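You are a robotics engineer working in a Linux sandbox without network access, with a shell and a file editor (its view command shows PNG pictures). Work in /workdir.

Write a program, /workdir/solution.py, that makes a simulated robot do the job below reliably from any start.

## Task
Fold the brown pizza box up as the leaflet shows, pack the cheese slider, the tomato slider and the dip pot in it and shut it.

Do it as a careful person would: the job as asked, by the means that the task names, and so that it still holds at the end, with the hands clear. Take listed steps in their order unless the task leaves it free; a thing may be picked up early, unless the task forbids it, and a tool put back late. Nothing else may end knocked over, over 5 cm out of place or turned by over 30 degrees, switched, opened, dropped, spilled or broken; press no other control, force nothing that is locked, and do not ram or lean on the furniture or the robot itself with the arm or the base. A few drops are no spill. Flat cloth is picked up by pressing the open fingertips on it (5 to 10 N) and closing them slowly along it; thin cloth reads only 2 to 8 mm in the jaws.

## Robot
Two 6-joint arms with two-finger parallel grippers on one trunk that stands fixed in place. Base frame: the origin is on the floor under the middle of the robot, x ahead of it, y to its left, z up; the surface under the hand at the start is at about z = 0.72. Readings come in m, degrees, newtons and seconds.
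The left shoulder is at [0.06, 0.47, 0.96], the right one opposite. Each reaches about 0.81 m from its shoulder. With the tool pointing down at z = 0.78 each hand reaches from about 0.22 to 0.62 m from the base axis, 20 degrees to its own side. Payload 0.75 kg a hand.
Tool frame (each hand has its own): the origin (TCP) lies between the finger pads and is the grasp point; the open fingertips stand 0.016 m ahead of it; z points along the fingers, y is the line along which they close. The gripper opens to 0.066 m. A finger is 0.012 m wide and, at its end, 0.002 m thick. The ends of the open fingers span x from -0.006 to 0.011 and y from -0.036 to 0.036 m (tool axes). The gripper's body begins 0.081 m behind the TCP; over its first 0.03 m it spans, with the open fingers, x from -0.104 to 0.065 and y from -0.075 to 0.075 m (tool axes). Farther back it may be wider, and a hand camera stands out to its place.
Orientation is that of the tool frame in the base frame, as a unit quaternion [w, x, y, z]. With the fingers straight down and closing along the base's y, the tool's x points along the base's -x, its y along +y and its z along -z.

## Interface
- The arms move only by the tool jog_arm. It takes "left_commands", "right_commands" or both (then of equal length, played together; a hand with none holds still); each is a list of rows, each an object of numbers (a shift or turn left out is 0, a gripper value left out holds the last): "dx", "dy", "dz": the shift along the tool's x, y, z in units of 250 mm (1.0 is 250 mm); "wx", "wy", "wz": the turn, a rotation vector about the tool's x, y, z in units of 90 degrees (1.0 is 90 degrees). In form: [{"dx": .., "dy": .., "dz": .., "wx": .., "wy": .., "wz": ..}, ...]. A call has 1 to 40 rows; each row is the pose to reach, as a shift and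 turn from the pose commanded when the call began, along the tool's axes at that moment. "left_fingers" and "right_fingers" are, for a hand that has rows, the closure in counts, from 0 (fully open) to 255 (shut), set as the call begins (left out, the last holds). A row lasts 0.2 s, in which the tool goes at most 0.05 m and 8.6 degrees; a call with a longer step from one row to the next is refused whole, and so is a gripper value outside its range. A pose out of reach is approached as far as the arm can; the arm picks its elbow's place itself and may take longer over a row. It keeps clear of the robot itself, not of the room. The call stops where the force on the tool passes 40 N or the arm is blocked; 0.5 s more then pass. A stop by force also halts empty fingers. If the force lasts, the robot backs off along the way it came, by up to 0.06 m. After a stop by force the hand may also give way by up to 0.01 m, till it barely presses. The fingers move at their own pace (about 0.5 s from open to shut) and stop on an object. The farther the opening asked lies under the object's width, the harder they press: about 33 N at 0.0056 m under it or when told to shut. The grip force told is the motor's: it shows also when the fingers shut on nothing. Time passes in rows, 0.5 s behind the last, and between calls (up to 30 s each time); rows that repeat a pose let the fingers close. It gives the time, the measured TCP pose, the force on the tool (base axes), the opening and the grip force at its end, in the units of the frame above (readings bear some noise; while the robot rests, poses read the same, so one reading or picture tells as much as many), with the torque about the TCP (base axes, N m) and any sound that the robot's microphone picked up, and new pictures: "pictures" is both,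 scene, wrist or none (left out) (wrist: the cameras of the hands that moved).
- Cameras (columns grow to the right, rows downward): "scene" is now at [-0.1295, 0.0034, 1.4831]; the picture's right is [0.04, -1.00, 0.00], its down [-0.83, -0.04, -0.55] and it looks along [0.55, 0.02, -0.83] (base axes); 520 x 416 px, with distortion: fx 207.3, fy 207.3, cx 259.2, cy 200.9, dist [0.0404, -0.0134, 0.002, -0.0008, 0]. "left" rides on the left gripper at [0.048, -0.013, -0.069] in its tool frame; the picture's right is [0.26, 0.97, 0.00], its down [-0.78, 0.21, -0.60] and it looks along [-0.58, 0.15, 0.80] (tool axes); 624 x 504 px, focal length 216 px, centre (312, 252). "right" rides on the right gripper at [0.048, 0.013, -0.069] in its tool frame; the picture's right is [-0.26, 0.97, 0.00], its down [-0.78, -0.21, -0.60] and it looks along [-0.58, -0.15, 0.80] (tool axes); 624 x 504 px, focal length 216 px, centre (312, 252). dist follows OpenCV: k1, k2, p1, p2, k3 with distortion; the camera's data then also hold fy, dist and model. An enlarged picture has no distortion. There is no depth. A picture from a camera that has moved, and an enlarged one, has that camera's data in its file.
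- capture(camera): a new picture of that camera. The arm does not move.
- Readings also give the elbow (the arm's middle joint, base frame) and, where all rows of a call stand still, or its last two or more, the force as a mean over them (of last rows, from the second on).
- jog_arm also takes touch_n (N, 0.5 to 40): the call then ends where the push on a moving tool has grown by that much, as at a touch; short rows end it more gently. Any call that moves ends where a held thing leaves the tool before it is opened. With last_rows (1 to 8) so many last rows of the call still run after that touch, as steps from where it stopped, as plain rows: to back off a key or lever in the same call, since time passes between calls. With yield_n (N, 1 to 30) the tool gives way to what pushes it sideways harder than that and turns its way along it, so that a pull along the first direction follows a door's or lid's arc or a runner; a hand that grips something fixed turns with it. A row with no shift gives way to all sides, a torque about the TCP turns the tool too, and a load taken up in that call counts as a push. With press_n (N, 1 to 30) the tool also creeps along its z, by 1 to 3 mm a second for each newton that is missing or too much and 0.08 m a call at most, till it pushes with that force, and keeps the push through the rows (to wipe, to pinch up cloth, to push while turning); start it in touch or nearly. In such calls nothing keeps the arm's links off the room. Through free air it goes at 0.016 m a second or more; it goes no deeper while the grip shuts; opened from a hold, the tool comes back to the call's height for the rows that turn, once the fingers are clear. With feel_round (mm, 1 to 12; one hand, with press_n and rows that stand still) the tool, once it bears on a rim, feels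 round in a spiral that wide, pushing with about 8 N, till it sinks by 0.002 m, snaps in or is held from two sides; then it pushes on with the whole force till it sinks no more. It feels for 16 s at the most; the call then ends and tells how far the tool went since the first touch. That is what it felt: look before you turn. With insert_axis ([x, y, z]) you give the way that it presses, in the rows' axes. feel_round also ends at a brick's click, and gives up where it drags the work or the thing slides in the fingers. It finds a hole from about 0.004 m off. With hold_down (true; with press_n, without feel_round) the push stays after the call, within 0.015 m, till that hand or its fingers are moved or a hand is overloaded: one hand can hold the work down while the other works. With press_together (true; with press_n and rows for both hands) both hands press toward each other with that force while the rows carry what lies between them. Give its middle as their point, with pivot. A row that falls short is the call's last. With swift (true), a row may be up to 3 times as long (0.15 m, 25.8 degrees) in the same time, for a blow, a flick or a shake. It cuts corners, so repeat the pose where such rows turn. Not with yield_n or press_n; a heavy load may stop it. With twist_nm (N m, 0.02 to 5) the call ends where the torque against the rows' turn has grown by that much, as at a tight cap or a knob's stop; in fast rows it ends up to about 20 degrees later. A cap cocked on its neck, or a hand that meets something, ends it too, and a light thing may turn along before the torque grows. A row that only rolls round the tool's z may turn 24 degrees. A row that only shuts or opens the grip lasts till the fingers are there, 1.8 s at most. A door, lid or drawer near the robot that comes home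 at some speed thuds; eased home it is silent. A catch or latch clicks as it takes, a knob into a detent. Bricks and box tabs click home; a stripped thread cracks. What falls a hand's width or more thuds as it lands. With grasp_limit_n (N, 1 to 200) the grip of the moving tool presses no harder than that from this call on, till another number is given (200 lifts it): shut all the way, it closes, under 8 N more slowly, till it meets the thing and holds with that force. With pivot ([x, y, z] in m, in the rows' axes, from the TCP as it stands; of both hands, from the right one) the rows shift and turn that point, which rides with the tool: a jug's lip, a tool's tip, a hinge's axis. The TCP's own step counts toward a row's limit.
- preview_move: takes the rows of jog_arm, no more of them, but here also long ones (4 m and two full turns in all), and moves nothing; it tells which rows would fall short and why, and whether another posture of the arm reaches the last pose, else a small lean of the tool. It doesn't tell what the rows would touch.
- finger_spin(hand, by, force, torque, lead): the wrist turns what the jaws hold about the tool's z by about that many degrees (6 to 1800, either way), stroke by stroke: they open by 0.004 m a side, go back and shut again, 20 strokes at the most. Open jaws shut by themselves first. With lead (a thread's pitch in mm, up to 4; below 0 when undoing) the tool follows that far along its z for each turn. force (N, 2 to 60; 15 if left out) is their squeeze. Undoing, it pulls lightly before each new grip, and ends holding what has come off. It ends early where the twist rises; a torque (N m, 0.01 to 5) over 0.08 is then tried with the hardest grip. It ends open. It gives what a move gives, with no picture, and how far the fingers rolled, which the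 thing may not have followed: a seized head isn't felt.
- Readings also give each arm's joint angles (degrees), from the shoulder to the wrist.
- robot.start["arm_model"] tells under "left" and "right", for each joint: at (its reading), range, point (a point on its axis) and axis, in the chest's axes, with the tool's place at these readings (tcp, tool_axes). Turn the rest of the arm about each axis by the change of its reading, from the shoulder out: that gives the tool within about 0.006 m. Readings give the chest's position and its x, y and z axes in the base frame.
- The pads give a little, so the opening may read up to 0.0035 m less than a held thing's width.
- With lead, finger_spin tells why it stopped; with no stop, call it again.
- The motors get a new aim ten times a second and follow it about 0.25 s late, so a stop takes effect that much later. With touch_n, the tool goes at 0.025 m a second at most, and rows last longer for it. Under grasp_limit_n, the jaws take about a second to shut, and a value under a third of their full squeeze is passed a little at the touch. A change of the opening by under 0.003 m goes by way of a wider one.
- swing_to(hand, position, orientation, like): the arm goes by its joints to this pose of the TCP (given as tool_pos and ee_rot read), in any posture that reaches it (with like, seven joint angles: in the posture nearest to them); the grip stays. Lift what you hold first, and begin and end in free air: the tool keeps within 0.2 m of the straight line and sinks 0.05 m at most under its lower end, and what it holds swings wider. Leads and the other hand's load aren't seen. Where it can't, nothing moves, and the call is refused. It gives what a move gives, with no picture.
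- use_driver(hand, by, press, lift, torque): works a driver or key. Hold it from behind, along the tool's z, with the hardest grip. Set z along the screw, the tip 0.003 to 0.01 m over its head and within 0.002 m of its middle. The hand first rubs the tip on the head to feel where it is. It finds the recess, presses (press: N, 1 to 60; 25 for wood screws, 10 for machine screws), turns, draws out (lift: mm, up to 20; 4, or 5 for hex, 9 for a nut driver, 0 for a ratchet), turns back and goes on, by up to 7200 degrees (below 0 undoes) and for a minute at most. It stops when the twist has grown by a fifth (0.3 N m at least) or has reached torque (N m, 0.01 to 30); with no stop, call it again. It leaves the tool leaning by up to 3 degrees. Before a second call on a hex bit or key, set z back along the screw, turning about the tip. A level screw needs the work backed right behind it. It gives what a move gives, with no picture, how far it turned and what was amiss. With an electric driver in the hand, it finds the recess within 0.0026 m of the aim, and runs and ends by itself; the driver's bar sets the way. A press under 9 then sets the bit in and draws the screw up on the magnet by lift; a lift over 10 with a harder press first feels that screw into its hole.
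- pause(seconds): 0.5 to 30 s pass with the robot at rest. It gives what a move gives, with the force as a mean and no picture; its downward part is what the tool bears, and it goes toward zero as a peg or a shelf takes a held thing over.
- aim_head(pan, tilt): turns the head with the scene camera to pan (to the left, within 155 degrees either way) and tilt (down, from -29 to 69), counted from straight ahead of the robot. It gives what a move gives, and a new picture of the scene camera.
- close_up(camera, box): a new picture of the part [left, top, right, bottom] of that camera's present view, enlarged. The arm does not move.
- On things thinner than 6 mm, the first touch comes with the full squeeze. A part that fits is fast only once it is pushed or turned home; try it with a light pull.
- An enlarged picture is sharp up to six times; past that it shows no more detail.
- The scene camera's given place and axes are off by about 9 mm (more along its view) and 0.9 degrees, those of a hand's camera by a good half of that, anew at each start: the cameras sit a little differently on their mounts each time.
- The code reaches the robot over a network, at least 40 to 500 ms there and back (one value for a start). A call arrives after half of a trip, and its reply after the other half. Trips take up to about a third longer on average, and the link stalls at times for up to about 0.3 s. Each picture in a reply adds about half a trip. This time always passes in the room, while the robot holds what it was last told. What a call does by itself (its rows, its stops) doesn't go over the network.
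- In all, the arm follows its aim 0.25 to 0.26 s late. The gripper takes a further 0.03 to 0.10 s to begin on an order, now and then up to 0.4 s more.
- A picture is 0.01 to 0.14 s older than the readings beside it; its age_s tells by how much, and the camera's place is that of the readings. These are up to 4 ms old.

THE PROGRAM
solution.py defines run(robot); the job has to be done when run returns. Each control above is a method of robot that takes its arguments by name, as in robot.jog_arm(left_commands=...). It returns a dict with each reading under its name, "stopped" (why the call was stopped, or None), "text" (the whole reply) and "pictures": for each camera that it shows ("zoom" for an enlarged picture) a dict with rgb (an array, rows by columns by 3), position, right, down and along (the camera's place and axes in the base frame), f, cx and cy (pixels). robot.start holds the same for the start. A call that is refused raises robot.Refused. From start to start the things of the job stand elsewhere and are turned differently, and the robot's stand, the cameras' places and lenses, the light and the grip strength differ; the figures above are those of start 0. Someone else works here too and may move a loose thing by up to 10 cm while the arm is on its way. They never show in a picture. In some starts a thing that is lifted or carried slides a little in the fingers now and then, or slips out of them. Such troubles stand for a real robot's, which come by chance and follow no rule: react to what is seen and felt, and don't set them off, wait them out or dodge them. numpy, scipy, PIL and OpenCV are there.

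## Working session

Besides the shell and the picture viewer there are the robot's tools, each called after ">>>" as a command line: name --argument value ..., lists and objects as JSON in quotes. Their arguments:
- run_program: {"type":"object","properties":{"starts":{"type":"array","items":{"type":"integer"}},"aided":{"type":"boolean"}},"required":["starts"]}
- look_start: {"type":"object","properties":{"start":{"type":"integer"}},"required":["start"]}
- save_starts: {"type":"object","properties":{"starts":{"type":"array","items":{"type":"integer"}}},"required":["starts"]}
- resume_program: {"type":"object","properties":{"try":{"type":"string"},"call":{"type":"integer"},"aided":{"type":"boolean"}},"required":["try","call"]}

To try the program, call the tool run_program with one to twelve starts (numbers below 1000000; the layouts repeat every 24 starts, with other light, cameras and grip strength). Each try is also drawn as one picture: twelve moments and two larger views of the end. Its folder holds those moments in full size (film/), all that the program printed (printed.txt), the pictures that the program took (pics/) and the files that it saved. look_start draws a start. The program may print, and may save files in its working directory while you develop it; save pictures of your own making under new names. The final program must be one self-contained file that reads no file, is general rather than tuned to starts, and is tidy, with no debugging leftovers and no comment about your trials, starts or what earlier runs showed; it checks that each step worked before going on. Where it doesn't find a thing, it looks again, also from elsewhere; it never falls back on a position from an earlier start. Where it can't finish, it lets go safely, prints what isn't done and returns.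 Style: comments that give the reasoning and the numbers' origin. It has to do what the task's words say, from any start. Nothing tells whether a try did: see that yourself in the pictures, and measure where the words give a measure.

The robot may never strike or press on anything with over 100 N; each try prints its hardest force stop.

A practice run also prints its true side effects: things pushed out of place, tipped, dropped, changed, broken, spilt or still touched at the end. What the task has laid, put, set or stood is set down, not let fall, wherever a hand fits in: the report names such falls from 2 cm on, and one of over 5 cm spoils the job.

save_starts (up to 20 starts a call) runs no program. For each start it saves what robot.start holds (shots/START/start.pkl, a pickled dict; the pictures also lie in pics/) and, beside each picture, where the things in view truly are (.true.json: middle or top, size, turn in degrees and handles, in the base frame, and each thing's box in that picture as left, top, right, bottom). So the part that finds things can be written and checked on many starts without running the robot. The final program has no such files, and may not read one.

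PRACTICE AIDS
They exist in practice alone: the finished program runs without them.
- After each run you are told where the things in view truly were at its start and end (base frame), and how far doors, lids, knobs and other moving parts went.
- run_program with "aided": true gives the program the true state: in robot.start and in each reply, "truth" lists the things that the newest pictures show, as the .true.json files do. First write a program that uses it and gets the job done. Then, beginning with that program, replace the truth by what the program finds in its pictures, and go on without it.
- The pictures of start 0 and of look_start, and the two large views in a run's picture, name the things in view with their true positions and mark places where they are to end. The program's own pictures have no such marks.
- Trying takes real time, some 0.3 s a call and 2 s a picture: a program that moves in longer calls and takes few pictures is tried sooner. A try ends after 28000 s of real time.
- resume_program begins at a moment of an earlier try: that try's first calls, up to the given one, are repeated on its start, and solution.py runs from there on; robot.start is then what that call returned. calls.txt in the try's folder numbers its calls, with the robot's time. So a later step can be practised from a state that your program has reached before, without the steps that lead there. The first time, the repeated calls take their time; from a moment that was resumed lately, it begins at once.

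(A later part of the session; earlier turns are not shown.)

```bash
cd /workdir; cat src/c_arm.py src/d_motion.py
```

```text
# ---------------------------------------------------------------- the arms
# Link lengths and joint ranges are those of robot.start['arm_model'].

UPPER_ARM = np.array([59.55, 0.0, 300.0])
FOREARM, HAND = 300.0, 199.7
TOOL_IN_WRIST = np.array([[0.0, 0, 1], [0, 1, 0], [-1, 0, 0]])
JOINT_AXES = (2, 1, 1, 0, 1, 0)
# The elbow is kept off full stretch and the wrist off straight, where small moves need big joint turns.
JOINT_RANGE = np.radians([[-170, 170], [-100, 68], [14, 172], [-170, 170], [14, 120], [-170, 170]])
TIP = np.array([3.3, 0.0, 15.5])     # between the fingers' ends, in the tool frame
FULL_GAP = 66.0

# The joints are springs (N m a radian) with friction: a fixed part (N m) and a share of the load.
# Fitted to how far the readings trail the commands, free and pressing.
STIFFNESS = np.array([65.0, 270, 230, 45, 60, 15])
DRY_FRICTION = np.array([0.32, 0.1, 0.3, 0.08, 0.08, 0.07])
LOAD_FRICTION = 0.36

# The hand as balls (x, y, z, radius) in the tool frame: rail, both cameras, motor and wrist.
HAND_BALLS = np.array(
    [(x, y, -86, 16) for x in (-21, 9) for y in (-60, -36, -12, 12, 36, 60)]
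    + [(53, 13, -83, 15), (53, -13, -83, 15), (34, 0, -92, 16), (-58, 0, -106, 22), (-88, 0, -117, 31),
       (0, 22, -120, 30), (0, -22, -120, 30), (0, 0, -160, 35), (0, 0, -200, 36)], float)
# One finger likewise, y counted from its end's inner face; the first ball is the part that does the touching.
FINGER_BALLS = np.array([(2.7, 3, 8, 5), (1.7, 6.5, -5, 8), (0.6, 10, -19, 11), (-0.5, 14, -34, 14),
                         (-1.6, 17, -50, 16), (-1.6, 17, -66, 16)], float)
FINGER_COUNT = 2 * len(FINGER_BALLS)
RADII = np.r_[np.repeat(FINGER_BALLS[:, 3], 2), HAND_BALLS[:, 3], [32] * 6, [40] * 4]

# The plate that carries both shoulders overhangs the table; measured in the scene picture.
PLATE = Slab(rectangle(-250, 170, -600, 600), 35, t=np.array([0, 0, 798.0]))
TABLE_TOP = Slab(rectangle(-2000, 2000, -2000, 2000), 500, t=np.array([0, 0, TABLE - 500]))

Way = namedtuple('Way', 'tip R force step', defaults=(NO_FORCE, 10.0))


def chain(shoulder, q):
    """For any array of postures: joint axes, points on them, the tip and the tool's axes."""
    R = np.broadcast_to(np.eye(3), q.shape[:-1] + (3, 3))
    p = np.broadcast_to(shoulder, q.shape[:-1] + (3,))
    axes, points = [], []
    links = {1: UPPER_ARM, 2: np.array([FOREARM, 0, 0]), 5: np.array([HAND, 0, 0])}
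    for j, axis in enumerate(JOINT_AXES):
        axes.append(R[..., axis])
        points.append(p)
        R = R @ rot(axis, q[..., j] - (np.pi / 2 if j == 2 else 0))
        if j in links:
            p = p + R @ links[j]
    R = R @ TOOL_IN_WRIST
    return np.stack(axes, -2), np.stack(points, -2), p + R @ TIP, R


def finger_counts(gap):
    """Closure counts for an opening; the linkage is slightly curved."""
    return int(round(np.interp(gap, [0, 24, 45, FULL_GAP], [255, 160, 80, 0])))


class Arm:
    """One arm. Postures are true joint angles: the readings plus the offsets found by calibration."""

    def __init__(self, name):
        side = 1 if name == 'left' else -1
        self.name = name
        self.shoulder = np.array([60.0, 470.0 * side, 960.0])
        self.signs = np.array([-1, 1, 1, -1, 1, -1]) if side > 0 else np.ones(6)
        self.offsets = np.zeros(6)
        self.q = self.read = self.sent = self.mount = None     # aim, reading, last command, camera place
        self.sliding = np.zeros(6)                             # which way each joint's friction was last taken up
        self.force = NO_FORCE
        self.gap = FULL_GAP

    def pose(self, q=None):
        return chain(self.shoulder, self.q if q is None else q)[2:]

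    def measured(self):
        return self.read + self.offsets

    def solve(self, tip, R):
        """The elbow-up, wrist-down posture for any array of poses; nan where out of reach."""
        wrist_R = R @ TOOL_IN_WRIST.T
        w = tip - R @ TIP - wrist_R[..., 0] * HAND - self.shoulder
        r, d = np.hypot(w[..., 0], w[..., 1]), norm(w)
        upper, crank = norm(UPPER_ARM), np.arctan2(UPPER_ARM[0], UPPER_ARM[2])
        c = (upper ** 2 + d ** 2 - FOREARM ** 2) / (2 * upper * d)
        raised = np.pi / 2 - np.arctan2(w[..., 2], r) - np.arccos(np.where(abs(c) < 1, c, np.nan))
        q0, q1 = np.arctan2(w[..., 1], w[..., 0]), raised - crank
        q2 = np.arctan2(r - upper * np.sin(raised), w[..., 2] - upper * np.cos(raised)) - q1
        M = np.swapaxes(rot(2, q0) @ rot(1, q1 + q2 - np.pi / 2), -1, -2) @ wrist_R
        return np.stack([q0, q1, q2, np.arctan2(M[..., 1, 0], -M[..., 2, 0]),
                         np.arccos(np.clip(M[..., 0, 0], -1, 1)), np.arctan2(M[..., 0, 1], M[..., 0, 2])], -1)

    def balls(self, q=None, gap=None):
        """Centres of the balls that cover fingers, hand, forearm and upper arm."""
        _, points, tip, R = chain(self.shoulder, self.q if q is None else q)
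        fingers = np.repeat(FINGER_BALLS[:, :3], 2, axis=0)
        fingers[:, 1] += (self.gap if gap is None else gap) / 2
        fingers[1::2, 1] *= -1
        hand = (np.r_[fingers, HAND_BALLS[:, :3]] - TIP) @ np.swapaxes(R, -1, -2) + tip[..., None, :]
        shoulder, elbow, wrist = (points[..., j, None, :] for j in (1, 2, 4))
        return np.concatenate([hand, wrist + (elbow - wrist) * np.linspace(1 / 6, 1, 6)[:, None],
                               elbow + (shoulder - elbow) * np.linspace(0.15, 0.6, 4)[:, None]], -2)

    def command_for(self, q, force):
        """The TCP pose to command so that the soft joints come to rest at q, pushing with that force."""
        axes, points, tip, R = chain(self.shoulder, q)
        elbow, wrist = points[2], points[4]
        masses = ((1, 0.8, points[1] + (elbow - points[1]) * 0.7), (2, 0.8, elbow + (wrist - elbow) * 0.55),
                  (4, 0.4, wrist + (tip - wrist) * 0.23), (5, 0.6, tip + R @ [-18, 0, -115]))
        weight = sum(np.cross(axes, (at - points) / 1000) @ UP * 9.81 * kg * (np.arange(6) <= last)
                     for last, kg, at in masses)
        push = np.cross(axes, (tip - points) / 1000) @ force
        friction = DRY_FRICTION + LOAD_FRICTION * abs(weight + push)
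        # What the robot's own weight compensation leaves over grows with the shoulder's load.
        load = -weight[1]
        sag = np.radians([0, -0.15 * (load - 6), 0.08 * (load - 7), 0.3, -0.1 * (load - 7), -0.2])
        tip, R = self.pose(q - self.offsets + sag + (push + friction * self.sliding) / STIFFNESS)
        return tip - R @ TIP, R


def joint_room(q):
    """Degrees left to the nearest end of a joint's range."""
    room = np.degrees(np.minimum(q - JOINT_RANGE[:, 0], JOINT_RANGE[:, 1] - q).min(-1))
    return np.nan_to_num(room, nan=-99)


def clearance(balls, solids, skip=0):
    """Least distance from the balls, but for the first 'skip', to any of the solids."""
    least = np.full(balls.shape[:-2], 999.0)
    for solid in solids:
        least = np.minimum(least, (solid.distance(balls[..., skip:, :]) - RADII[skip:]).min(-1))
    return least


def arm_to_arm(a, b):
    squares = (a ** 2).sum(-1)[..., :, None] + (b ** 2).sum(-1)[..., None, :] - 2 * a @ np.swapaxes(b, -1, -2)
    return (np.sqrt(np.maximum(squares, 0)) - RADII[:, None] - RADII).min((-1, -2))


# ---------------------------------------------------------------- moving

Plan = namedtuple('Plan', 'score arm R index tips q balls')


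def tilted(toward, lean, side, roll=0.0):
    """Tool axes with the wrist leaning 'toward' and to the left of that; at roll 0 the jaws close that way."""
    across = np.cross(UP, toward)
    z = -unit(UP + np.multiply.outer(np.tan(np.radians(lean)), toward)
              + np.multiply.outer(np.tan(np.radians(side)), across))
    return frame(z, np.cross(z, across)) @ rot(2, np.radians(roll))


def resting_height(R):
    """How far above a level surface the middle of the tilted 10 x 4 mm tip is when it touches."""
    return 4.9 * abs(R[..., 2, 0]) + 2 * abs(R[..., 2, 1])


class Mover:
    """Plays paths on the robot and finds paths that keep clear of the room and the other arm."""

    def __init__(self, robot):
        self.robot = robot
        self.left, self.right = self.arms = Arm('left'), Arm('right')
        self.rng = np.random.default_rng(0)
        self.box = None
        self.things = {}        # everything on the table but the box, as slabs
        self.heard = ''
        self.take(robot.start)
        for arm in self.arms:
            arm.q, arm.sent = arm.measured(), self.tool_reading(arm)

    def other(self, arm):
        return self.right if arm is self.left else self.left

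    def tool_reading(self, arm):
        w, x, y, z = self.reply[arm.name + '_ee_rot']
        return np.array(self.reply[arm.name + '_tool_pos']) * 1000, Rotation.from_quat([x, y, z, w]).as_matrix()

    def opening(self, arm):
        return self.reply[arm.name + '_finger_gap'] * 1000

    def take(self, reply):
        """Note a reply. Joint readings are rounded to 0.1 degrees, so the finer tool reading sharpens them."""
        self.reply = reply
        self.heard += reply['text']
        for arm in self.arms:
            q = np.radians(np.delete(reply[arm.name + '_joint angles'], 2)) * arm.signs
            p, R = self.tool_reading(arm)
            axes, points, tip, R_joints = chain(arm.shoulder, q)
            tcp = tip - R_joints @ TIP
            rates = np.r_[np.cross(axes, tcp - points).T / 0.1, axes.T / 0.0012, np.eye(6) / 0.0005]
            misses = np.r_[(p - tcp) / 0.1, turn_vector(R @ R_joints.T) / 0.0012, np.zeros(6)]
            arm.read = q + np.linalg.lstsq(rates, misses, rcond=None)[0]
        return reply

    def play(self, paths, gaps=None, **options):
        """Run lists of (posture, force), one row each, on one or both arms. False if the robot stopped them."""
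        count = max(len(path) for path in paths.values())
        poses = {}
        for arm, path in paths.items():
            poses[arm] = [arm.sent]
            for q, force in path + path[-1:] * (count - len(path)):
                axes, points, tip, _ = chain(arm.shoulder, q)
                shift = q - arm.q + np.cross(axes, (tip - points) / 1000) @ (force - arm.force) / STIFFNESS
                arm.sliding = np.clip(arm.sliding + shift / np.radians(0.08), -1, 1)
                arm.q, arm.force = q, force
                poses[arm].append(arm.command_for(q, force))
        rows = {arm: [] for arm in paths}
        for k in range(count):      # a row may go 50 mm and 8.6 degrees at most
            steps = {arm: (seq[k + 1][0] - seq[k][0], turn_vector(seq[k][1].T @ seq[k + 1][1]))
                     for arm, seq in poses.items()}
            parts = int(max(max(norm(d) / 48, np.degrees(norm(w)) / 8.4) for d, w in steps.values())) + 1
            for arm, (d, w) in steps.items():
                p, R = poses[arm][k]
                rows[arm] += [(p + d * i / parts, R @ turn(w * i / parts)) for i in range(1, parts + 1)]
        for arm, gap in (gaps or {}).items():
            arm.gap = gap
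            options[arm.name + '_fingers'] = finger_counts(gap)
        for first in range(0, len(rows[arm]), 40):
            for arm in paths:
                p0, R0 = arm.sent
                options[arm.name + '_commands'] = [
                    dict(zip(('dx', 'dy', 'dz', 'wx', 'wy', 'wz'),
                             np.r_[(p - p0) @ R0 / 250, turn_vector(R0.T @ R) / (np.pi / 2)].tolist()))
                    for p, R in rows[arm][first:first + 40]]
                arm.sent = rows[arm][first:first + 40][-1]
            if self.take(self.robot.jog_arm(**options))['stopped']:
                for arm in paths:
                    arm.q, arm.sent, arm.force = arm.measured(), self.tool_reading(arm), NO_FORCE
                return False
        return True

    def straight(self, arm, ways):
        """Rows that take the tip through the ways in straight lines."""
        (tip, R), force, rows = arm.pose(), arm.force, []
        for way in ways:
            w = turn_vector(R.T @ way.R)
            count = max(1, int(np.ceil(max(norm(way.tip - tip) / way.step, np.degrees(norm(w)) / 6,
                                           norm(way.force - force) / 6) - 1e-6)))
            for f in np.arange(1, count + 1) / count:
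                q = arm.solve(tip + (way.tip - tip) * f, R @ turn(w * f))
                if joint_room(q) < -9 or abs(q - (rows[-1][0] if rows else arm.q)).max() > 1:
                    raise GiveUp(f'the {arm.name} arm cannot follow its path')
                rows.append((q, force + (way.force - force) * f))
            tip, R, force = way.tip, way.R, way.force
        return rows

    def move(self, arm, *ways, gap=None, rest=0, **options):
        """Move one hand. If the other presses on the box, it leans against half of the sideways push."""
        rows = self.straight(arm, ways or [Way(*arm.pose(), arm.force)])
        paths = {arm: rows + rows[-1:] * rest}
        holder = self.other(arm)
        if holder.force[2] < 0 and any(force.any() for _, force in rows):
            paths[holder] = [(holder.q, np.r_[-force[:2] / 2, holder.force[2]]) for _, force in rows]
        return self.play(paths, None if gap is None else {arm: gap}, **options)

    def settle(self, arm):
        """In free air: put what the arm is off its aim into the next commands."""
        arm.q = arm.measured()
        arm.sent = arm.command_for(arm.q, arm.force)

    def room(self):
        return [PLATE, *self.things.values()]

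    def rate(self, arm, R, tips, gap, boxes, touched=(), cost=0.0, keep=30):
        """The best of many strokes, whose tip passes tips[:, k] with axes R or R[:, k] while the box is boxes[k].

        The fingers may touch the named panels and come down to the table; all else should stay 25 mm off.
        """
        q = arm.solve(tips, R if R.ndim == 4 else R[:, None])
        room = joint_room(q).min(1)
        smooth = abs(np.diff(q, axis=1, prepend=q[:, :1])).max((1, 2)) < 1.5
        index = np.flatnonzero((room > 0) & smooth)
        q, cost = q[index], np.broadcast_to(cost, len(R))[index]
        balls = arm.balls(q, gap)
        clear = np.minimum(clearance(balls, self.room()), clearance(balls, [TABLE_TOP], FINGER_COUNT)).min(1)
        for k, box in enumerate(boxes):
            at = balls[:, min(k, q.shape[1] - 1)]
            clear = np.minimum(clear, clearance(at, box.solids(), FINGER_COUNT))
            clear = np.minimum(clear, clearance(at, box.solids(*touched), 2) + 10)
        score = (np.minimum(clear, 25) + 3 * np.minimum(clear - 10, 0) + 0.5 * np.minimum(room[index], 15)
                 - cost - 1.5 * abs(q[:, 0] - arm.q).max(1))
        return [Plan(score[i], arm, R[index[i]], index[i], tips[index[i]], q[i], balls[i])
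                for i in np.argsort(-score)[:keep] if clear[i] > 3]

    @staticmethod
    def pair(first, second):
        """The best two plans, one of each list, that also keep the arms apart: score and both plans."""
        best = -np.inf, None, None
        scores, balls = np.array([b.score for b in second]), np.array([b.balls for b in second], np.float32)
        for a in first if second else ():
            hopeful = np.flatnonzero(a.score + scores + 30 > best[0])
            if len(hopeful):
                apart = arm_to_arm(a.balls.astype(np.float32), balls[hopeful, :, None]).min((1, 2))
                total = a.score + scores[hopeful] + np.minimum(apart, 30) + 3 * np.minimum(apart - 15, 0)
                total[apart < 6] = -np.inf
                if total.max() > best[0]:
                    best = total.max(), a, second[hopeful[total.argmax()]]
        return best

    def free_space(self, arm, q, gap):
        balls = arm.balls(q, gap)
        solids = self.room() + [TABLE_TOP] + (self.box.solids() if self.box else [])
        return np.minimum(clearance(balls, solids), arm_to_arm(balls, self.other(arm).balls()) - 5)

    def route(self, arm, goal, gap):
        """Postures from here to the goal with straight, free joint moves between them; None if none is found."""
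        nodes = [arm.q, goal]
        for q in (arm.q, goal):
            tip, R = arm.pose(q)
            home = unit((arm.shoulder - tip) * [1, 1, 0])
            nodes += [arm.solve(tip + shift, R) for d in (25, 60, 130)
                      for shift in (UP * d, -R[:, 2] * d, (UP + home) * d)]
            spread = tip + UP * 130 + home * 60 + self.rng.normal(0, 70, (25, 3))
            nodes += list(arm.solve(spread, Rotation.from_rotvec(self.rng.normal(0, 0.3, (25, 3))).as_matrix() @ R))
        nodes = np.array(nodes[:2] + [q for q in nodes[2:] if joint_room(q) > 0])
        tips, space = arm.pose(nodes)[0], self.free_space(arm, nodes, gap)

        def length(i, j):
            return max(norm(tips[i] - tips[j]) / 45, np.degrees(abs(nodes[i] - nodes[j]).max()) / 8)

        def free(i, j):
            f = np.linspace(0, 1, int(3 * length(i, j)) + 3)
            wanted = np.minimum(20, np.minimum(space[i] + 12 * f * length(i, j) / 4,
                                               space[j] + 12 * (1 - f) * length(i, j) / 4) - 2)
            return (self.free_space(arm, nodes[i] + f[:, None] * (nodes[j] - nodes[i]), gap) > wanted).all()

        queue, done = [(0.0, 0.0, [0])], set()
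        while queue:
            _, so_far, path = heapq.heappop(queue)
            if path[-1] in done or (len(path) > 1 and not free(*path[-2:])):
                continue
            if path[-1] == 1:
                return nodes[path]
            done.add(path[-1])
            for j in range(len(nodes)):
                if j not in done and (j == 1 or space[j] > 15):
                    total = so_far + length(path[-1], j) + 1
                    heapq.heappush(queue, (total + length(j, 1), total, path + [j]))
        return None

    def fly(self, arm, tip, R, gap=None, **options):
        """Take a free hand to a pose, sending the other one out of the way if it has to."""
        goal = arm.solve(tip, R)
        if joint_room(goal) < -9:
            raise GiveUp(f'a place is out of reach of the {arm.name} arm')
        other, widest = self.other(arm), max(arm.gap, gap or 0)
        crowded = arm_to_arm(arm.balls(goal, widest), other.balls()) < 30 and not other.force.any()
        postures = None if crowded else self.route(arm, goal, widest)
        if postures is None and not other.force.any() and norm(other.pose()[0] - self.parking(other)) > 30:
            self.park(other)
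        if postures is None:
            postures = self.route(arm, goal, widest)
        if postures is None:
            raise GiveUp(f'no free way for the {arm.name} arm')
        rows = []
        for a, b in zip(postures, postures[1:]):
            tips, axes = arm.pose(a + np.linspace(0, 1, 11)[:, None] * (b - a))
            turns = np.degrees(norm(turn_vector(np.swapaxes(axes[:-1], 1, 2) @ axes[1:])))
            count = int(10 * max(norm(np.diff(tips, axis=0)).max() / 40, turns.max() / 7.5)) + 1
            rows += [(a + (b - a) * f, NO_FORCE) for f in np.r_[np.arange(1, count + 1) / count, 1]]
        if not self.play({arm: rows}, None if gap is None else {arm: gap}, **options):
            raise GiveUp(f'the {arm.name} arm was stopped on its way')
        self.settle(arm)

    @staticmethod
    def parking(arm):
        """Well above the table and off to the arm's own side."""
        return np.array([300.0, arm.shoulder[1] * 0.75, 1060.0])

    def park(self, arm):
        R = tilted(np.array([0.0, 1.0, 0.0]), np.zeros(12), np.zeros(12), np.arange(12) * 30.0)
        tips = np.broadcast_to(self.parking(arm), (12, 1, 3))
        self.fly(arm, self.parking(arm), self.rate(arm, R, tips, arm.gap, [])[0].R)
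```

```bash
cd /workdir; cat src/e_vision.py
```

```text
# ---------------------------------------------------------------- seeing

def sample(image, pixels):
    return map_coordinates(image, [pixels[..., 1] - 0.5, pixels[..., 0] - 0.5], order=1, mode='nearest')


def edge_samples(spacing=6.0):
    """Points along all panels' rims, on both faces: panel number, place in the flat blank, direction."""
    found = []
    for number, panel in enumerate(PANELS.values()):
        corners = np.array(panel.corners, float)
        for a, b in zip(corners, np.roll(corners, -1, axis=0)):
            for d in np.arange(3, norm(b - a) - 2, spacing):
                found += [(number, *(a + unit(b - a) * d), z, *unit(b - a), 0) for z in (0, CARD)]
    found = np.array(found)
    return found[:, 0].astype(int), found[:, 1:4], found[:, 4:]


RIM_PANEL, RIM_POINT, RIM_RUN = edge_samples()


def rim_points(box, index=slice(None), shift=0.0):
    R, t = (np.array([getattr(slab, key) for slab in box.slabs.values()])[RIM_PANEL[index]] for key in 'Rt')
    return np.einsum('nij,nj->ni', R, RIM_POINT[index] + shift * RIM_RUN[index]) + t


def finger_outline():
    """Points and directions along the edges of the open fingers that the hand's camera sees against the room."""
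    points, runs = [], []
    for s in (1, -1):
        near, far = np.array([8.2, s * (FULL_GAP / 2 + 1.5), TIP[2]]), np.array([-1.6, s * FULL_GAP / 2, TIP[2]])
        flank, face = np.array([0.2, s * 0.45, -1]), np.array([-0.35, s * 0.1, -1])
        for a, b in ((near + flank * 3, near + flank * 22), (far + [7.8, 0, 0], far + [1.5, 0, 0]),
                     (far + face * 3, far + face * 30)):
            points += [a + (b - a) * f for f in np.linspace(0, 1, 8)]
            runs += [unit(b - a)] * 8
    return np.array(points), np.array(runs)


class View:
    """A picture, its camera, and the robot's own parts that may hide things in it."""

    def __init__(self, picture, arm, balls):
        self.arm, self.balls = arm, balls
        self.read = arm and arm.read
        self.told = (np.column_stack([picture[key] for key in ('right', 'down', 'along')]),
                     np.array(picture['position']) * 1000)
        self.R, self.eye = self.told
        self.focal = np.array([picture['f'], picture.get('fy', picture['f'])])
        self.centre = np.array([picture['cx'], picture['cy']])
        self.lens = picture.get('dist')
        self.rgb = cv2.GaussianBlur(picture['rgb'].astype(np.float32), (0, 0), 0.7)
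        self.grey = self.rgb.mean(-1)
        # Red minus blue over the sum: tells brown card from the grey table whatever the shading.
        self.warmth = (self.rgb[..., 0] - self.rgb[..., 2]) / (self.rgb.sum(-1) + 30)

    def project(self, points, pose=None):
        R, eye = pose or (self.R, self.eye)
        d = (points - eye) @ R
        p = d[..., :2] / np.maximum(d[..., 2:], 1e-3)
        if self.lens is not None:
            k1, k2, p1, p2, k3 = self.lens
            r2, xy = (p ** 2).sum(-1, keepdims=True), p.prod(-1, keepdims=True)
            p = p * (1 + k1 * r2 + k2 * r2 ** 2 + k3 * r2 ** 3) + 2 * xy * [p1, p2] + (r2 + 2 * p ** 2) * [p2, p1]
        return p * self.focal + self.centre

    def rays(self, pixels):
        p = (pixels - self.centre) / self.focal
        return unit(np.concatenate([p, np.ones_like(p[..., :1])], -1)) @ self.R.T

    def shows(self, points, border=8):
        """Whether points are in the picture and not behind the robot."""
        pixels, d = self.project(points), points - self.eye
        far, rays = norm(d), unit(d)
        seen = (pixels > border).all(-1) & (pixels < np.array(self.grey.shape[::-1]) - border).all(-1)
        seen &= (d @ self.R[:, 2] > 20) & (PLATE.range_along(self.eye, rays) > far)
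        to_balls = self.balls - self.eye
        wide = np.tile(RADII, len(self.balls) // len(RADII)) + 4
        along = rays @ to_balls.T
        hit = (norm(to_balls) ** 2 - along ** 2 < wide ** 2) & (along > 0) & (along < far[..., None])
        return seen & ~(hit & (norm(to_balls) > wide + 8)).any(-1)

    def card_range(self, box, pixels):
        rays = self.rays(pixels)
        return np.min([slab.range_along(self.eye, rays) for slab in box.solids()], axis=0)

    def outline(self, box):
        """Rim samples that should show against something other than card: numbers, pixels, outward normals."""
        index = np.flatnonzero(self.shows(rim_points(box)))
        pixels = self.project(rim_points(box, index))
        normals = unit(self.project(rim_points(box, index, 1.0)) - pixels + 1e-9)[:, ::-1] * [1, -1]
        plus, minus = (np.isfinite(self.card_range(box, pixels + normals * d)) for d in (0.8, -0.8))
        normals[plus] *= -1
        index, pixels, normals = (a[plus != minus] for a in (index, pixels, normals))
        open_beyond = np.isinf(self.card_range(box, pixels[:, None] + normals[:, None] * [[3], [7]])).all(1)
        return index[open_beyond], pixels[open_beyond], normals[open_beyond]

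    def match(self, box, reach):
        """Where the outline really is, searched within 'reach' pixels: numbers, pixels, normals, share found."""
        index, pixels, normals = self.outline(box)
        steps = np.arange(-reach - 3, reach + 3.1, 0.5)
        line = pixels[:, None] + normals[:, None] * steps[:, None]
        warmth, grey = sample(self.warmth, line), sample(self.grey, line)
        # A drop in warmth, but not onto the black of the robot.
        drop = (warmth[:, 4:-8] - warmth[:, 8:-4]) * (np.minimum(grey[:, :-12], grey[:, 12:]) > 45)
        best, rows = drop.argmax(1), np.arange(len(index))
        found = (drop[rows, best] > 0.04) & (best > 0) & (best < drop.shape[1] - 1)
        best = np.clip(best, 1, drop.shape[1] - 2)
        a, b, c = (drop[rows, best + k] for k in (-1, 0, 1))
        offset = steps[6:-6][best] + 0.5 * np.clip(0.5 * (a - c) / (a - 2 * b + c - 1e-9), -1, 1)
        return index[found], (pixels + normals * offset[:, None])[found], normals[found], len(index)

    def from_above(self, x, y, height):
        """The picture laid onto a level grid, and which cells it shows."""
        points = np.stack(np.broadcast_arrays(x[:, None], y, TABLE + height), -1)
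        pixels = self.project(points).astype(np.float32) - 0.5
        return cv2.remap(self.rgb, pixels, None, cv2.INTER_LINEAR), self.shows(points, 2)


def match_fingers(view, grey, mount, reach):
    """Where the dark fingers' outline lies in the mean of a hand's pictures."""
    points, runs = finger_outline()
    pixels = view.project(points, mount)
    normals = unit(view.project(points + runs * 0.1, mount) - pixels)[:, ::-1] * [1, -1]
    inside = np.c_[np.full(len(points), 2.0), np.sign(points[:, 1]) * (FULL_GAP / 2 + 6), np.full(len(points), -4.0)]
    normals *= np.sign(np.sum((pixels - view.project(inside, mount)) * normals, axis=1))[:, None]
    steps = np.arange(-reach - 1, reach + 1.01, 0.25)
    profile = sample(grey, pixels[:, None] + normals[:, None] * steps[:, None])
    rise = profile[:, 8:] - profile[:, :-8]
    weight = (np.maximum(rise - 0.6 * rise.max(1)[:, None], 0)
              * (abs(np.arange(rise.shape[1]) - rise.argmax(1)[:, None]) < 8))
    offset = weight @ steps[4:-4] / (weight.sum(1) + 1e-9)
    found = rise.max(1) > 20
    return points[found], (pixels + normals * offset[:, None])[found], normals[found]


def find_blank(view):
    """The flat blank's place in a scene picture, by sliding its shape over the card-coloured cells; or None."""
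    cell = 4.0
    x, y = np.arange(0, 900, cell), np.arange(-700, 600, cell)
    rgb, shown = view.from_above(x, y, CARD)
    warmth = (rgb[..., 0] - rgb[..., 2]) / (rgb.sum(-1) + 30)
    shown &= rgb.mean(-1) > 60
    warmth -= np.percentile(warmth[shown], 35)          # the bare table sets the light's colour
    vote = np.where((warmth > 0.055) & (warmth < 0.24), 1, -1).astype(np.float32) * shown
    best = 0, None
    for heading in range(0, 360, 3):
        shape = np.zeros((201, 201), np.uint8)
        for panel in PANELS.values():
            corners = np.array(panel.corners) @ rot(2, np.radians(heading))[:2, :2].T / cell + 100
            cv2.fillConvexPoly(shape, np.round(corners[:, ::-1]).astype(np.int32), 1)
        kernel = 2.0 * shape - cv2.dilate(shape, np.ones((11, 11)))     # card inside, none in a band around
        score = cv2.filter2D(vote, -1, kernel, borderType=cv2.BORDER_CONSTANT)
        i, j = np.unravel_index(score.argmax(), score.shape)
        if score[i, j] > best[0]:
            best = score[i, j], (x[i], y[j], heading)
    return Box(best[1]) if best[0] * cell ** 2 > 40000 else None      # a third of the blank's area at least


# How far off the calibration's unknowns may be: per arm six joints and the camera's turn and place, then
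# the scene camera's turn and place.
ARM_DOUBT = np.r_[np.radians([1, 1, 1, 3, 2, 3]), np.radians([0.6] * 3), [5.0] * 3]
DOUBT = np.r_[ARM_DOUBT, ARM_DOUBT, np.radians([1.0] * 3), [9.0] * 3]


class Watcher(Mover):
    """Adds the cameras: calibration, and following the box through its folds."""

    def __init__(self, robot):
        super().__init__(robot)
        self.errors = np.zeros(len(DOUBT))
        for arm in self.arms:
            (R, eye), (p, tool) = View(robot.start['pictures'][arm.name], arm, None).told, self.tool_reading(arm)
            arm.mount = Rotation.from_matrix(tool.T @ R).as_matrix(), (eye - p) @ tool

    def arm_errors(self, arm, errors):
        return errors[:12] if arm is self.left else errors[12:24]

    def mount(self, arm, errors):
        e = self.arm_errors(arm, errors)
        return turn(e[6:9]) @ arm.mount[0], arm.mount[1] + e[9:]

    def camera(self, view, errors):
        if view.arm is None:
            return turn(errors[24:27]) @ view.told[0], view.told[1] + errors[27:]
        tip, R = view.arm.pose(view.read + self.arm_errors(view.arm, errors)[:6])
        mount_R, mount_p = self.mount(view.arm, errors)
        return R @ mount_R, tip + R @ (mount_p - TIP)

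    def view(self, picture, arm=None):
        view = View(picture, arm, np.concatenate([a.balls(a.measured()) for a in self.arms]))
        view.R, view.eye = self.camera(view, self.errors)
        return view

    def hand_view(self, arm):
        return self.view(self.robot.capture(camera=arm.name)['pictures'][arm.name], arm)

    def scene_view(self):
        return self.view(self.robot.capture(camera='scene')['pictures']['scene'])

    def zoom_view(self, around, size=260):
        """An enlarged scene picture of about 'size' mm to each side of a point."""
        scene = self.scene
        middle, half = scene.project(around), size * scene.focal[0] / norm(around - scene.eye)
        limits = np.clip(np.r_[middle - [half, half * 0.8], middle + [half, half * 0.8]], 0,
                         np.tile(scene.grey.shape[::-1], 2))
        reply = self.robot.close_up(camera='scene', box=limits.astype(int).tolist())
        return self.view(reply['pictures']['zoom'])

    def fit(self, views, box, reaches, hinges=(), calibrate=False):
        """Fit the box's place, the named hinges and perhaps the calibration to the outlines in the views.

        Returns the box, the calibration and the share of the outline that lies within 2 pixels.
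        """
        count = 3 + len(hinges)
        start = np.r_[box.place, [box.angles[name] for name in hinges], np.zeros(len(DOUBT) * calibrate)]
        doubt = np.r_[20, 20, 3, [10] * len(hinges), DOUBT[:len(DOUBT) * calibrate] / 2]
        x = np.r_[start[:count], self.errors[:len(DOUBT) * calibrate]]
        hands = [[view for view in views if view.arm is arm] for arm in self.arms if calibrate]
        hands = [(group[0], np.mean([view.grey for view in group], axis=0)) for group in hands if group]

        def unpack(x):
            return (Box(x[:3], box.ground, box.angles | dict(zip(hinges, x[3:count]))),
                    x[count:] if calibrate else self.errors)

        def misses(x):
            guess, errors = unpack(x)
            points = rim_points(guess)
            out = [np.sum((view.project(points[index], self.camera(view, errors) if calibrate else None)
                           - pixels) * normals, axis=1) for view, (index, pixels, normals, _) in zip(views, rims)]
            out += [3 * np.sum((view.project(points, self.mount(view.arm, errors)) - pixels) * normals, axis=1)
                    for (view, _), (points, pixels, normals) in zip(hands, fingers)]
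            return np.concatenate(out)

        for reach in reaches:
            guess, errors = unpack(x)
            for view in views:
                view.R, view.eye = self.camera(view, errors)
            rims = [view.match(guess, reach) for view in views]
            fingers = [match_fingers(view, grey, self.mount(view.arm, errors), reach) for view, grey in hands]
            soft = max(0.7, reach / 5)
            for _ in range(4):      # Gauss-Newton with Cauchy weights, so that false edges count for little
                miss = misses(x)
                slopes = np.array([misses(x + step) - miss for step in np.diag(doubt * 1e-3)]).T / 1e-3
                weighted = slopes.T / (1 + (miss / soft) ** 2)
                x = x - doubt * np.linalg.solve(weighted @ slopes + np.eye(len(x)),
                                                weighted @ miss + (x - start) / doubt)
        matched = sum(len(rim[0]) for rim in rims)
        return *unpack(x), np.sum(abs(misses(x)[:matched]) < 2) / max(60, sum(rim[3] for rim in rims))

    def viewpoints(self, arm, count):
        """Poses with unlike wrist angles from which the hand's camera has the blank in the middle of its picture."""
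        n = 3000
        tips = self.box.at(30, 0, 0) + self.rng.uniform([-120, -200, 110], [200, 260, 180], (n, 3))
        R = tilted(unit((arm.shoulder - self.box.at(0, 0)) * [1, 1, 0]), self.rng.uniform(-12, 48, n),
                   self.rng.uniform(-35, 35, n), self.rng.uniform(-180, 180, n))
        q = arm.solve(tips, R)
        eye, look = tips + R @ (arm.mount[1] - TIP), R @ unit([-0.25, 0, 0.95])
        centred = eye + look * ((TABLE - eye[:, 2]) / look[:, 2])[:, None]
        q = q[(joint_room(q) > 5) & (look[:, 2] < -0.6) & (abs(q[:, 5]) < 2.3)
              & (norm(centred - self.box.at(45, 0)) < 75)]
        q = q[self.free_space(arm, q, FULL_GAP) > 45]
        if len(q) < count:
            raise GiveUp(f'the {arm.name} camera cannot get a look at the blank')
        chosen = [abs(q - arm.q).max(1).argmin()]
        while len(chosen) < count:
            chosen.append(norm((q[:, None] - q[chosen]) * [2, 1, 1, 1, 1, 0.5]).min(1).argmax())
        q = q[chosen][np.argsort(q[chosen, 5])]
        return zip(*arm.pose(q if abs(q[0, 5] - arm.q[5]) < abs(q[-1, 5] - arm.q[5]) else q[::-1]))

    def calibrate(self):
        """The readings are degrees off, the work needs millimetres: use the blank as a calibration target."""
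        views = [self.zoom_view(self.box.at(0, 0))]
        for arm in self.arms:
            for tip, R in self.viewpoints(arm, 6):
                self.fly(arm, tip, R)
                self.move(arm, rest=1)
                views.append(self.hand_view(arm))
            self.park(arm)
        self.box, self.errors, share = self.fit(views, self.box, (40, 28, 18, 10, 5, 3, 3), calibrate=True)
        for arm in self.arms:
            arm.offsets = self.arm_errors(arm, self.errors)[:6]
            self.settle(arm)
        return share
```

```bash
cd /workdir; cat src/f_fold.py
```

```text
# ---------------------------------------------------------------- folding
# Measured on this card: a crease bent to some angle springs back to 0.64 of what that exceeds 15 degrees,
# and resists with about 1.6 N mm a radian for each mm of its length.

HOLD_FORCE = 24.0       # on the base: with the finger's friction enough for the folds, and well under the 40 N stop
EDGE_PUSH = 9.5         # on a flat panel's edge: enough to lift it past its yield, less than the holder bears
FOLD_GAP = 40.0


def rest_after(peak):
    return 0.64 * max(peak - 15, 0)


def peak_for(rest):
    return rest / 0.64 + 15


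def fold_force(angle, rest, length, radius):
    return 1.6 * length * np.radians(max(angle - max(rest, rest_after(angle)), 0)) / radius


def outer_finger(R, outward, gap):
    """From between the jaws to the end of the finger that lies toward 'outward'."""
    y = R[..., 1]
    return y * np.sign(np.sum(y * outward, axis=-1, keepdims=True)) * gap / 2


class Folder(Watcher):
    """The folds. One hand presses the box on the table, the other works."""

    def pressing_plans(self, arm, spots, boxes, keep=300, dragged=None):
        """Ways to press with the shut fingers on one of the spots (u, v) of the panels that lie on the table."""
        n = 900
        lean, side = self.rng.uniform(-46, 46, (2, n))
        R = tilted(np.array([1.0, 0, 0]), lean, side, self.rng.uniform(-180, 180, n))
        spots = np.c_[np.array(spots)[self.rng.integers(len(spots), size=n)], CARD + resting_height(R)]
        places = [boxes[0]] + [dragged] * bool(dragged)
        tips = np.stack([box.slabs[box.ground].world(spots) for box in places], 1)
        tilt = np.degrees(np.arccos(-R[:, 2, 2]))
        flat = [name for name in PANELS if all(box.axes(name)[2, 2] > 0.99 for box in boxes)]
        return self.rate(arm, R, tips, 0, boxes + places[1:], flat, 0.1 * tilt + np.maximum(tilt - 42, 0), keep)

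    def team(self, options):
        """Of several (worker's plans, holder's plans), the best pair."""
        score, work, hold = max((self.pair(*option) for option in options), key=lambda found: found[0])
        self.note('team', score, work, hold)
        if work is None:
            raise GiveUp('there is no room for both hands')
        return work, hold

    def make_room(self, arm, postures):
        """Park the other hand if it is near any of these postures."""
        other = self.other(arm)
        if arm_to_arm(arm.balls(postures), other.balls()).min() < 40:
            self.park(other)

    def hover(self, arm, tip, R, gap):
        """Come to a place above the work and take out what the arm is off there."""
        self.fly(arm, tip, R, gap)
        self.move(arm, Way(tip, R), rest=1)

    def press(self, plan, force=HOLD_FORCE):
        tip, R = plan.tips[0], plan.R
        self.hover(plan.arm, tip + UP * 18, R, 0)
        self.move(plan.arm, Way(tip, R, step=6), Way(tip, R, -UP * force), rest=1)

    def lift_off(self, arm, height=30):
        tip, R = arm.pose(arm.measured())
        self.move(arm, Way(tip, R), Way(tip + UP * height, R))

    def drag(self, place):
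        """Drag the flat blank under two pressing fingers, which grip the card a little better than the table does.

        They press far apart and near the corners of panels, or the table's friction would win in a turn.
        """
        start, end = self.box, self.box.moved(place)
        spots = {self.left: [(120, 80), (75, 80), (70, 130), (120, 130), (175, 75), (120, 40)],
                 self.right: [(-120, -80), (-75, -80), (-70, -130), (-120, -130), (-170, -75), (-75, -40)]}
        plans = self.team([[self.pressing_plans(arm, spots[arm], [start], 40, end) for arm in self.arms]])
        for plan in plans:
            self.press(plan, 12)
        aims = {plan.arm: plan.tips[0] for plan in plans}
        for share in (1, 0.6, 0.6):
            left = [(plan.tips[1] - plan.arm.pose(plan.arm.measured())[0]) * [1, 1, 0] for plan in plans]
            if max(norm(left)) < 5:
                break
            paths = {}
            for plan, d in zip(plans, left):
                tips = np.linspace(aims[plan.arm], aims[plan.arm] + d * share, int(max(norm(left)) / 10) + 3)
                force = 2.5 * d / max(norm(d), 5) - UP * 12
                paths[plan.arm] = [(plan.arm.solve(tip, plan.R), force) for tip in [*tips, tips[-1]]]
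                aims[plan.arm] = tips[-1]
            self.play(paths)
        paths = {}
        for arm in self.arms:
            arm.q = arm.measured()
            tip, R = arm.pose()
            paths[arm] = self.straight(arm, [Way(tip, R), Way(tip + UP * 40, R)])
        self.play(paths)
        self.box = end

    def pinch_pose(self, box, name, along, depth, side, flip):
        """Tip and axes for the jaws astride a standing wall, 'depth' down from its top, the wrist leaning along it."""
        crease, angle = box.crease(name), box.angles[name]
        z = -np.multiply.outer(cos(side), crease.radial(angle)) - np.multiply.outer(sin(side), crease.along)
        tip = (crease.middle + crease.radial(angle) * (PANELS[name].reach - depth)
               + np.multiply.outer(along, crease.along))
        return tip, frame(z, np.multiply.outer(flip, crease.normal(angle)))

    def shift(self, place, walls):
        """Pinch one of the standing walls and slide the box along the table."""
        start, end, n = self.box, self.box.moved(place), 200
        boxes, plans = [start, start, end], []
        for name in walls:
            grasp = self.rng.uniform(-55, 55, n), 24, self.rng.uniform(-35, 35, n), self.rng.choice([-1, 1], n)
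            tips, R = (np.stack(part, 1) for part in zip(*[self.pinch_pose(box, name, *grasp) for box in boxes]))
            tips[:, 0] -= R[:, 0, :, 2] * 45
            for arm in self.arms:
                plans += self.rate(arm, R, tips, 30, boxes, [name], abs(grasp[0]) / 20 + abs(grasp[2]) / 8, 1)
        if not plans:
            raise GiveUp('no hand can get hold of the box')
        _, arm, R, _, tips, _, _ = max(plans, key=lambda plan: plan.score)
        self.make_room(arm, arm.solve(tips, R))
        self.hover(arm, tips[0], R[0], 30)
        self.move(arm, Way(tips[1], R[1]))
        self.move(arm, gap=0, rest=3)
        self.move(arm, Way(tips[1] + UP * 3, R[1]), Way(tips[2] + UP * 3, R[2]), Way(tips[2], R[2]), rest=1)
        self.box = end
        self.move(arm, gap=30, rest=2)
        self.move(arm, Way(tips[2] - R[2][:, 2] * 50, R[2], step=20))

    def edge_stroke(self, name, R, along, start, peak):
        """Where the outer finger's end goes to raise a panel whose edge is off the table: angle, place, force.

        The finger's face takes the edge up by friction. As the panel rises its edge rides 12 mm up the
        finger, and from there the finger's end pushes on its face.
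        """
        crease, reach = self.box.crease(name), PANELS[name].reach
        ramp = np.degrees(np.arctan2(R[..., 2] @ -crease.out, -R[..., 2, 2]))
        down_finger = -(np.multiply.outer(cos(ramp), UP) + np.multiply.outer(sin(ramp), crease.out))
        steps = []
        for angle in np.linspace(start, peak, int((peak - start) / 6) + 2):
            edge = crease.point(angle, reach, along)
            depth = np.interp(angle, [start + 15, start + 50], [min(reach * sin(start), 12), 12])
            tip = np.where((angle < 90 - ramp)[..., None], edge + depth * down_finger,
                           crease.point(angle, reach - depth, along))
            force = (0.8 * fold_force(angle, start, 176, reach - depth) * crease.normal(angle)
                     - np.interp(angle, [25, 55], [6, 0]) * crease.radial(angle))
            steps.append((angle, tip - outer_finger(R, crease.out, FOLD_GAP), force))
        return steps

    def plan_raising(self, name, peak):
        """The open hand leans 15 degrees away from the panel, so that the finger's face is a steep ramp."""
        box, crease, n = self.box, self.box.crease(name), 250
        angles = np.r_[0, np.linspace(0, peak, 5), 0]
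        boxes = [box.folded({name: angle}) for angle in angles]
        options = []
        for along in (-70, -35, 0, 35, 70):
            lean, side = self.rng.uniform(10, 22, n), self.rng.uniform(14, 28, n) * self.rng.choice([-1, 1], n)
            flip = self.rng.choice([0, 180], n)
            R = tilted(crease.out, lean, side, flip)
            first = tilted(crease.out, lean - 5, -3 * np.sign(side), flip + 12 * np.sign(side))
            steps = self.edge_stroke(name, R, along, 0, peak)
            tips = np.stack([steps[k][1] for k in np.r_[0, np.linspace(0, len(steps) - 1, 5), 0].astype(int)], 1)
            tips[:, :2] += crease.out * 8
            tips[:, -1] += UP * 15 - crease.out * 40        # where the soft arm jumps to if the finger slips off
            R = np.stack([first] + [R] * 6, 1)
            spots = [(crease.middle + crease.along * (along + aside) - crease.out * inward - box.at(0, 0))
                     @ box.axes()[:2].T for aside in (-20, 0, 20) for inward in (100, 120, 140, 155)]
            cost = 0.5 * abs(lean - 15) + 0.3 * (abs(side) - 14) + abs(along) / 25
            options += [(self.rate(arm, R, tips, FOLD_GAP, boxes, [name], cost),
                         self.pressing_plans(self.other(arm), spots, boxes[1:6:2])) for arm in self.arms]
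        return self.team(options)

    def engage_edge(self, arm, R, tip, force, outward):
        """Bring the finger down beside the edge, onto the table if the edge is low, and up to it."""
        low = tip[2] - abs(R[2, 1]) * FOLD_GAP / 2 < TABLE + 2
        tip, down = tip + UP * 4.9 * abs(R[2, 0]), -UP * 5 * low
        self.hover(arm, tip + outward * 8 + UP * 12, R, FOLD_GAP)
        self.move(arm, Way(tip + outward * 7, R, NO_FORCE, 5), Way(tip + outward * 7, R, down), Way(tip, R, down, 4),
                  Way(tip, R, force + down), rest=1)

    def loosen(self, arm, first, R, name, along):
        """Flat card offers no gap to get under: push on its edge and lift it just past its yield.

        One corner of the finger's end takes the edge up by friction. That would slip at about 15 degrees,
        so after 4 mm the hand rocks from the axes 'first' to R, which walks the other corner under the edge.
        """
        crease, reach = self.box.crease(name), PANELS[name].reach
        corner = np.array([4.9 * np.sign(R[2, 0]), 0, 0])

        def way(angle, axes):
            return Way(crease.point(angle, reach, along) - outer_finger(axes, crease.out, FOLD_GAP) - axes @ corner, axes,
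                       fold_force(angle, 0, 176, reach) * crease.normal(angle) - EDGE_PUSH * crease.radial(angle), 3)

        ways = [way(0, first), way(5, first), way(8, frame(R[:, 2], first[:, 1])), way(9, R)]
        ways += [way(angle, R) for angle in range(12, 34, 3)]
        self.engage_edge(arm, first, ways[0].tip, ways[0].force, crease.out)
        self.trace(arm, name, ways)
        self.move(arm, Way(ways[-1].tip, R), Way(ways[-1].tip + crease.out * 18, R))

    def raise_panel(self, name, rest, slack, dwell=0):
        """Fold a panel up from the table and past its place, until it stays within 'slack' of 'rest'."""
        peak = peak_for(rest)
        work, hold = self.plan_raising(name, peak)
        arm, (first, R) = work.arm, work.R[:2]
        along = (work.tips[2] - self.box.crease(name).middle) @ self.box.crease(name).along
        self.press(hold)
        for _ in range(4):
            start = self.box.angles[name]
            if start < 3:
                self.loosen(arm, first, R, name, along)
                start = 6
            steps = self.edge_stroke(name, R, along, start, peak)
            self.engage_edge(arm, R, *steps[0][1:], self.box.crease(name).out)
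            self.trace(arm, name, [Way(tip, R, force) for _, tip, force in steps])
            if dwell:
                self.take(self.robot.pause(seconds=dwell))
            back = [tip for angle, tip, _ in steps if angle > rest_after(peak) - 20][::-3]
            self.move(arm, *[Way(tip, R, step=20) for tip in back[1:]], Way(back[-1] - R[:, 2] * 50, R, step=20))
            self.look({name: rest_after(peak)})
            now = self.box.angles[name]
            if now > rest - slack:
                self.lift_off(hold.arm)
                return
            if now > rest / 2:
                peak += min((rest - now) / 0.64, 15)
        raise GiveUp(f'the {name} does not stay up')

    def ear_stroke(self, name, R, start, peak):
        """Where the shut fingers go to push an ear round: angle, place and force for each step.

        They start high and near the crease, which needs least room, and end low and far out, where the
        growing force leans the side wall over least.
        """
        crease = self.box.crease(name)
        corners = np.array([(x, y, 0) for x in (-4.9, 4.9) for y in (-2, 2)])
        flanks = np.array([(x, y, -1) for x in (-0.36, 0.2) for y in (-0.45, 0.45)])
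        steps = []
        for angle in np.linspace(start - 14, peak, int((peak - start) / 9) + 3):
            radius, height = np.interp(angle, [30, 110], [32, 44]), np.interp(angle, [30, 110], [36, 20])
            normal, on_face = crease.normal(angle), crease.point(angle, radius)
            on_face = on_face + crease.along * (TABLE + height - on_face[2]) / crease.along[2]
            # Stand off by as much as the tapering fingers reach toward the ear below its top edge.
            reach = np.maximum((normal @ R @ corners.T).max(-1),
                               (normal @ R @ (corners + flanks * (56 - height)).T).max(-1))
            steps.append((angle, on_face - np.multiply.outer(reach, normal),
                          0.8 * fold_force(angle, start, 51, radius) * normal))
        return steps

    def turn_ear(self, name, rest=86):
        box, peak, n = self.box, peak_for(rest), 400
        u, v = np.sign(PANELS[name].hinge)
        lean, side = self.rng.uniform(-32, 32, (2, n))
        R = tilted(box.crease(name).normal(130) * -1, lean + 10, side, self.rng.uniform(-180, 180, n))
        steps = self.ear_stroke(name, R, box.angles[name], peak)
        steps = [steps[k] for k in np.linspace(0, len(steps) - 1, 6).astype(int)]
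        boxes = [box.folded({name: angle}) for angle, _, _ in steps]
        spots = [(a, b) for a in (-40, 0, 40, 75, 115) for b in (-40, 0, 40, 70)
                 if np.hypot(a - 75 * u, b - 70 * v) > 115]
        work, hold = self.team([(self.rate(arm, R, np.stack([tip for _, tip, _ in steps], 1), 0, boxes, [name],
                                           0.2 * np.hypot(lean, side)),
                                 self.pressing_plans(self.other(arm), spots, boxes[::5])) for arm in self.arms])
        arm, R = work.arm, work.R
        self.press(hold)
        for _ in range(4):
            steps = self.ear_stroke(name, R, self.box.angles[name], peak)
            self.hover(arm, steps[0][1] + UP * 50, R, 0)
            self.trace(arm, name, [Way(tip, R, force) for _, tip, force in steps])
            back = [tip for angle, tip, _ in steps if angle > rest - 25][::-2]
            self.move(arm, *[Way(tip, R, step=20) for tip in back[1:]], Way(back[-1] + UP * 70, R, step=20))
            self.look({name: rest_after(peak)})
            now = self.box.angles[name]
            if now > rest - 7:
                self.lift_off(hold.arm)
                return
            if now > rest / 2:
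                peak += min((rest - now) / 0.64, 15)
        raise GiveUp(f'the {name} does not stay in')
```

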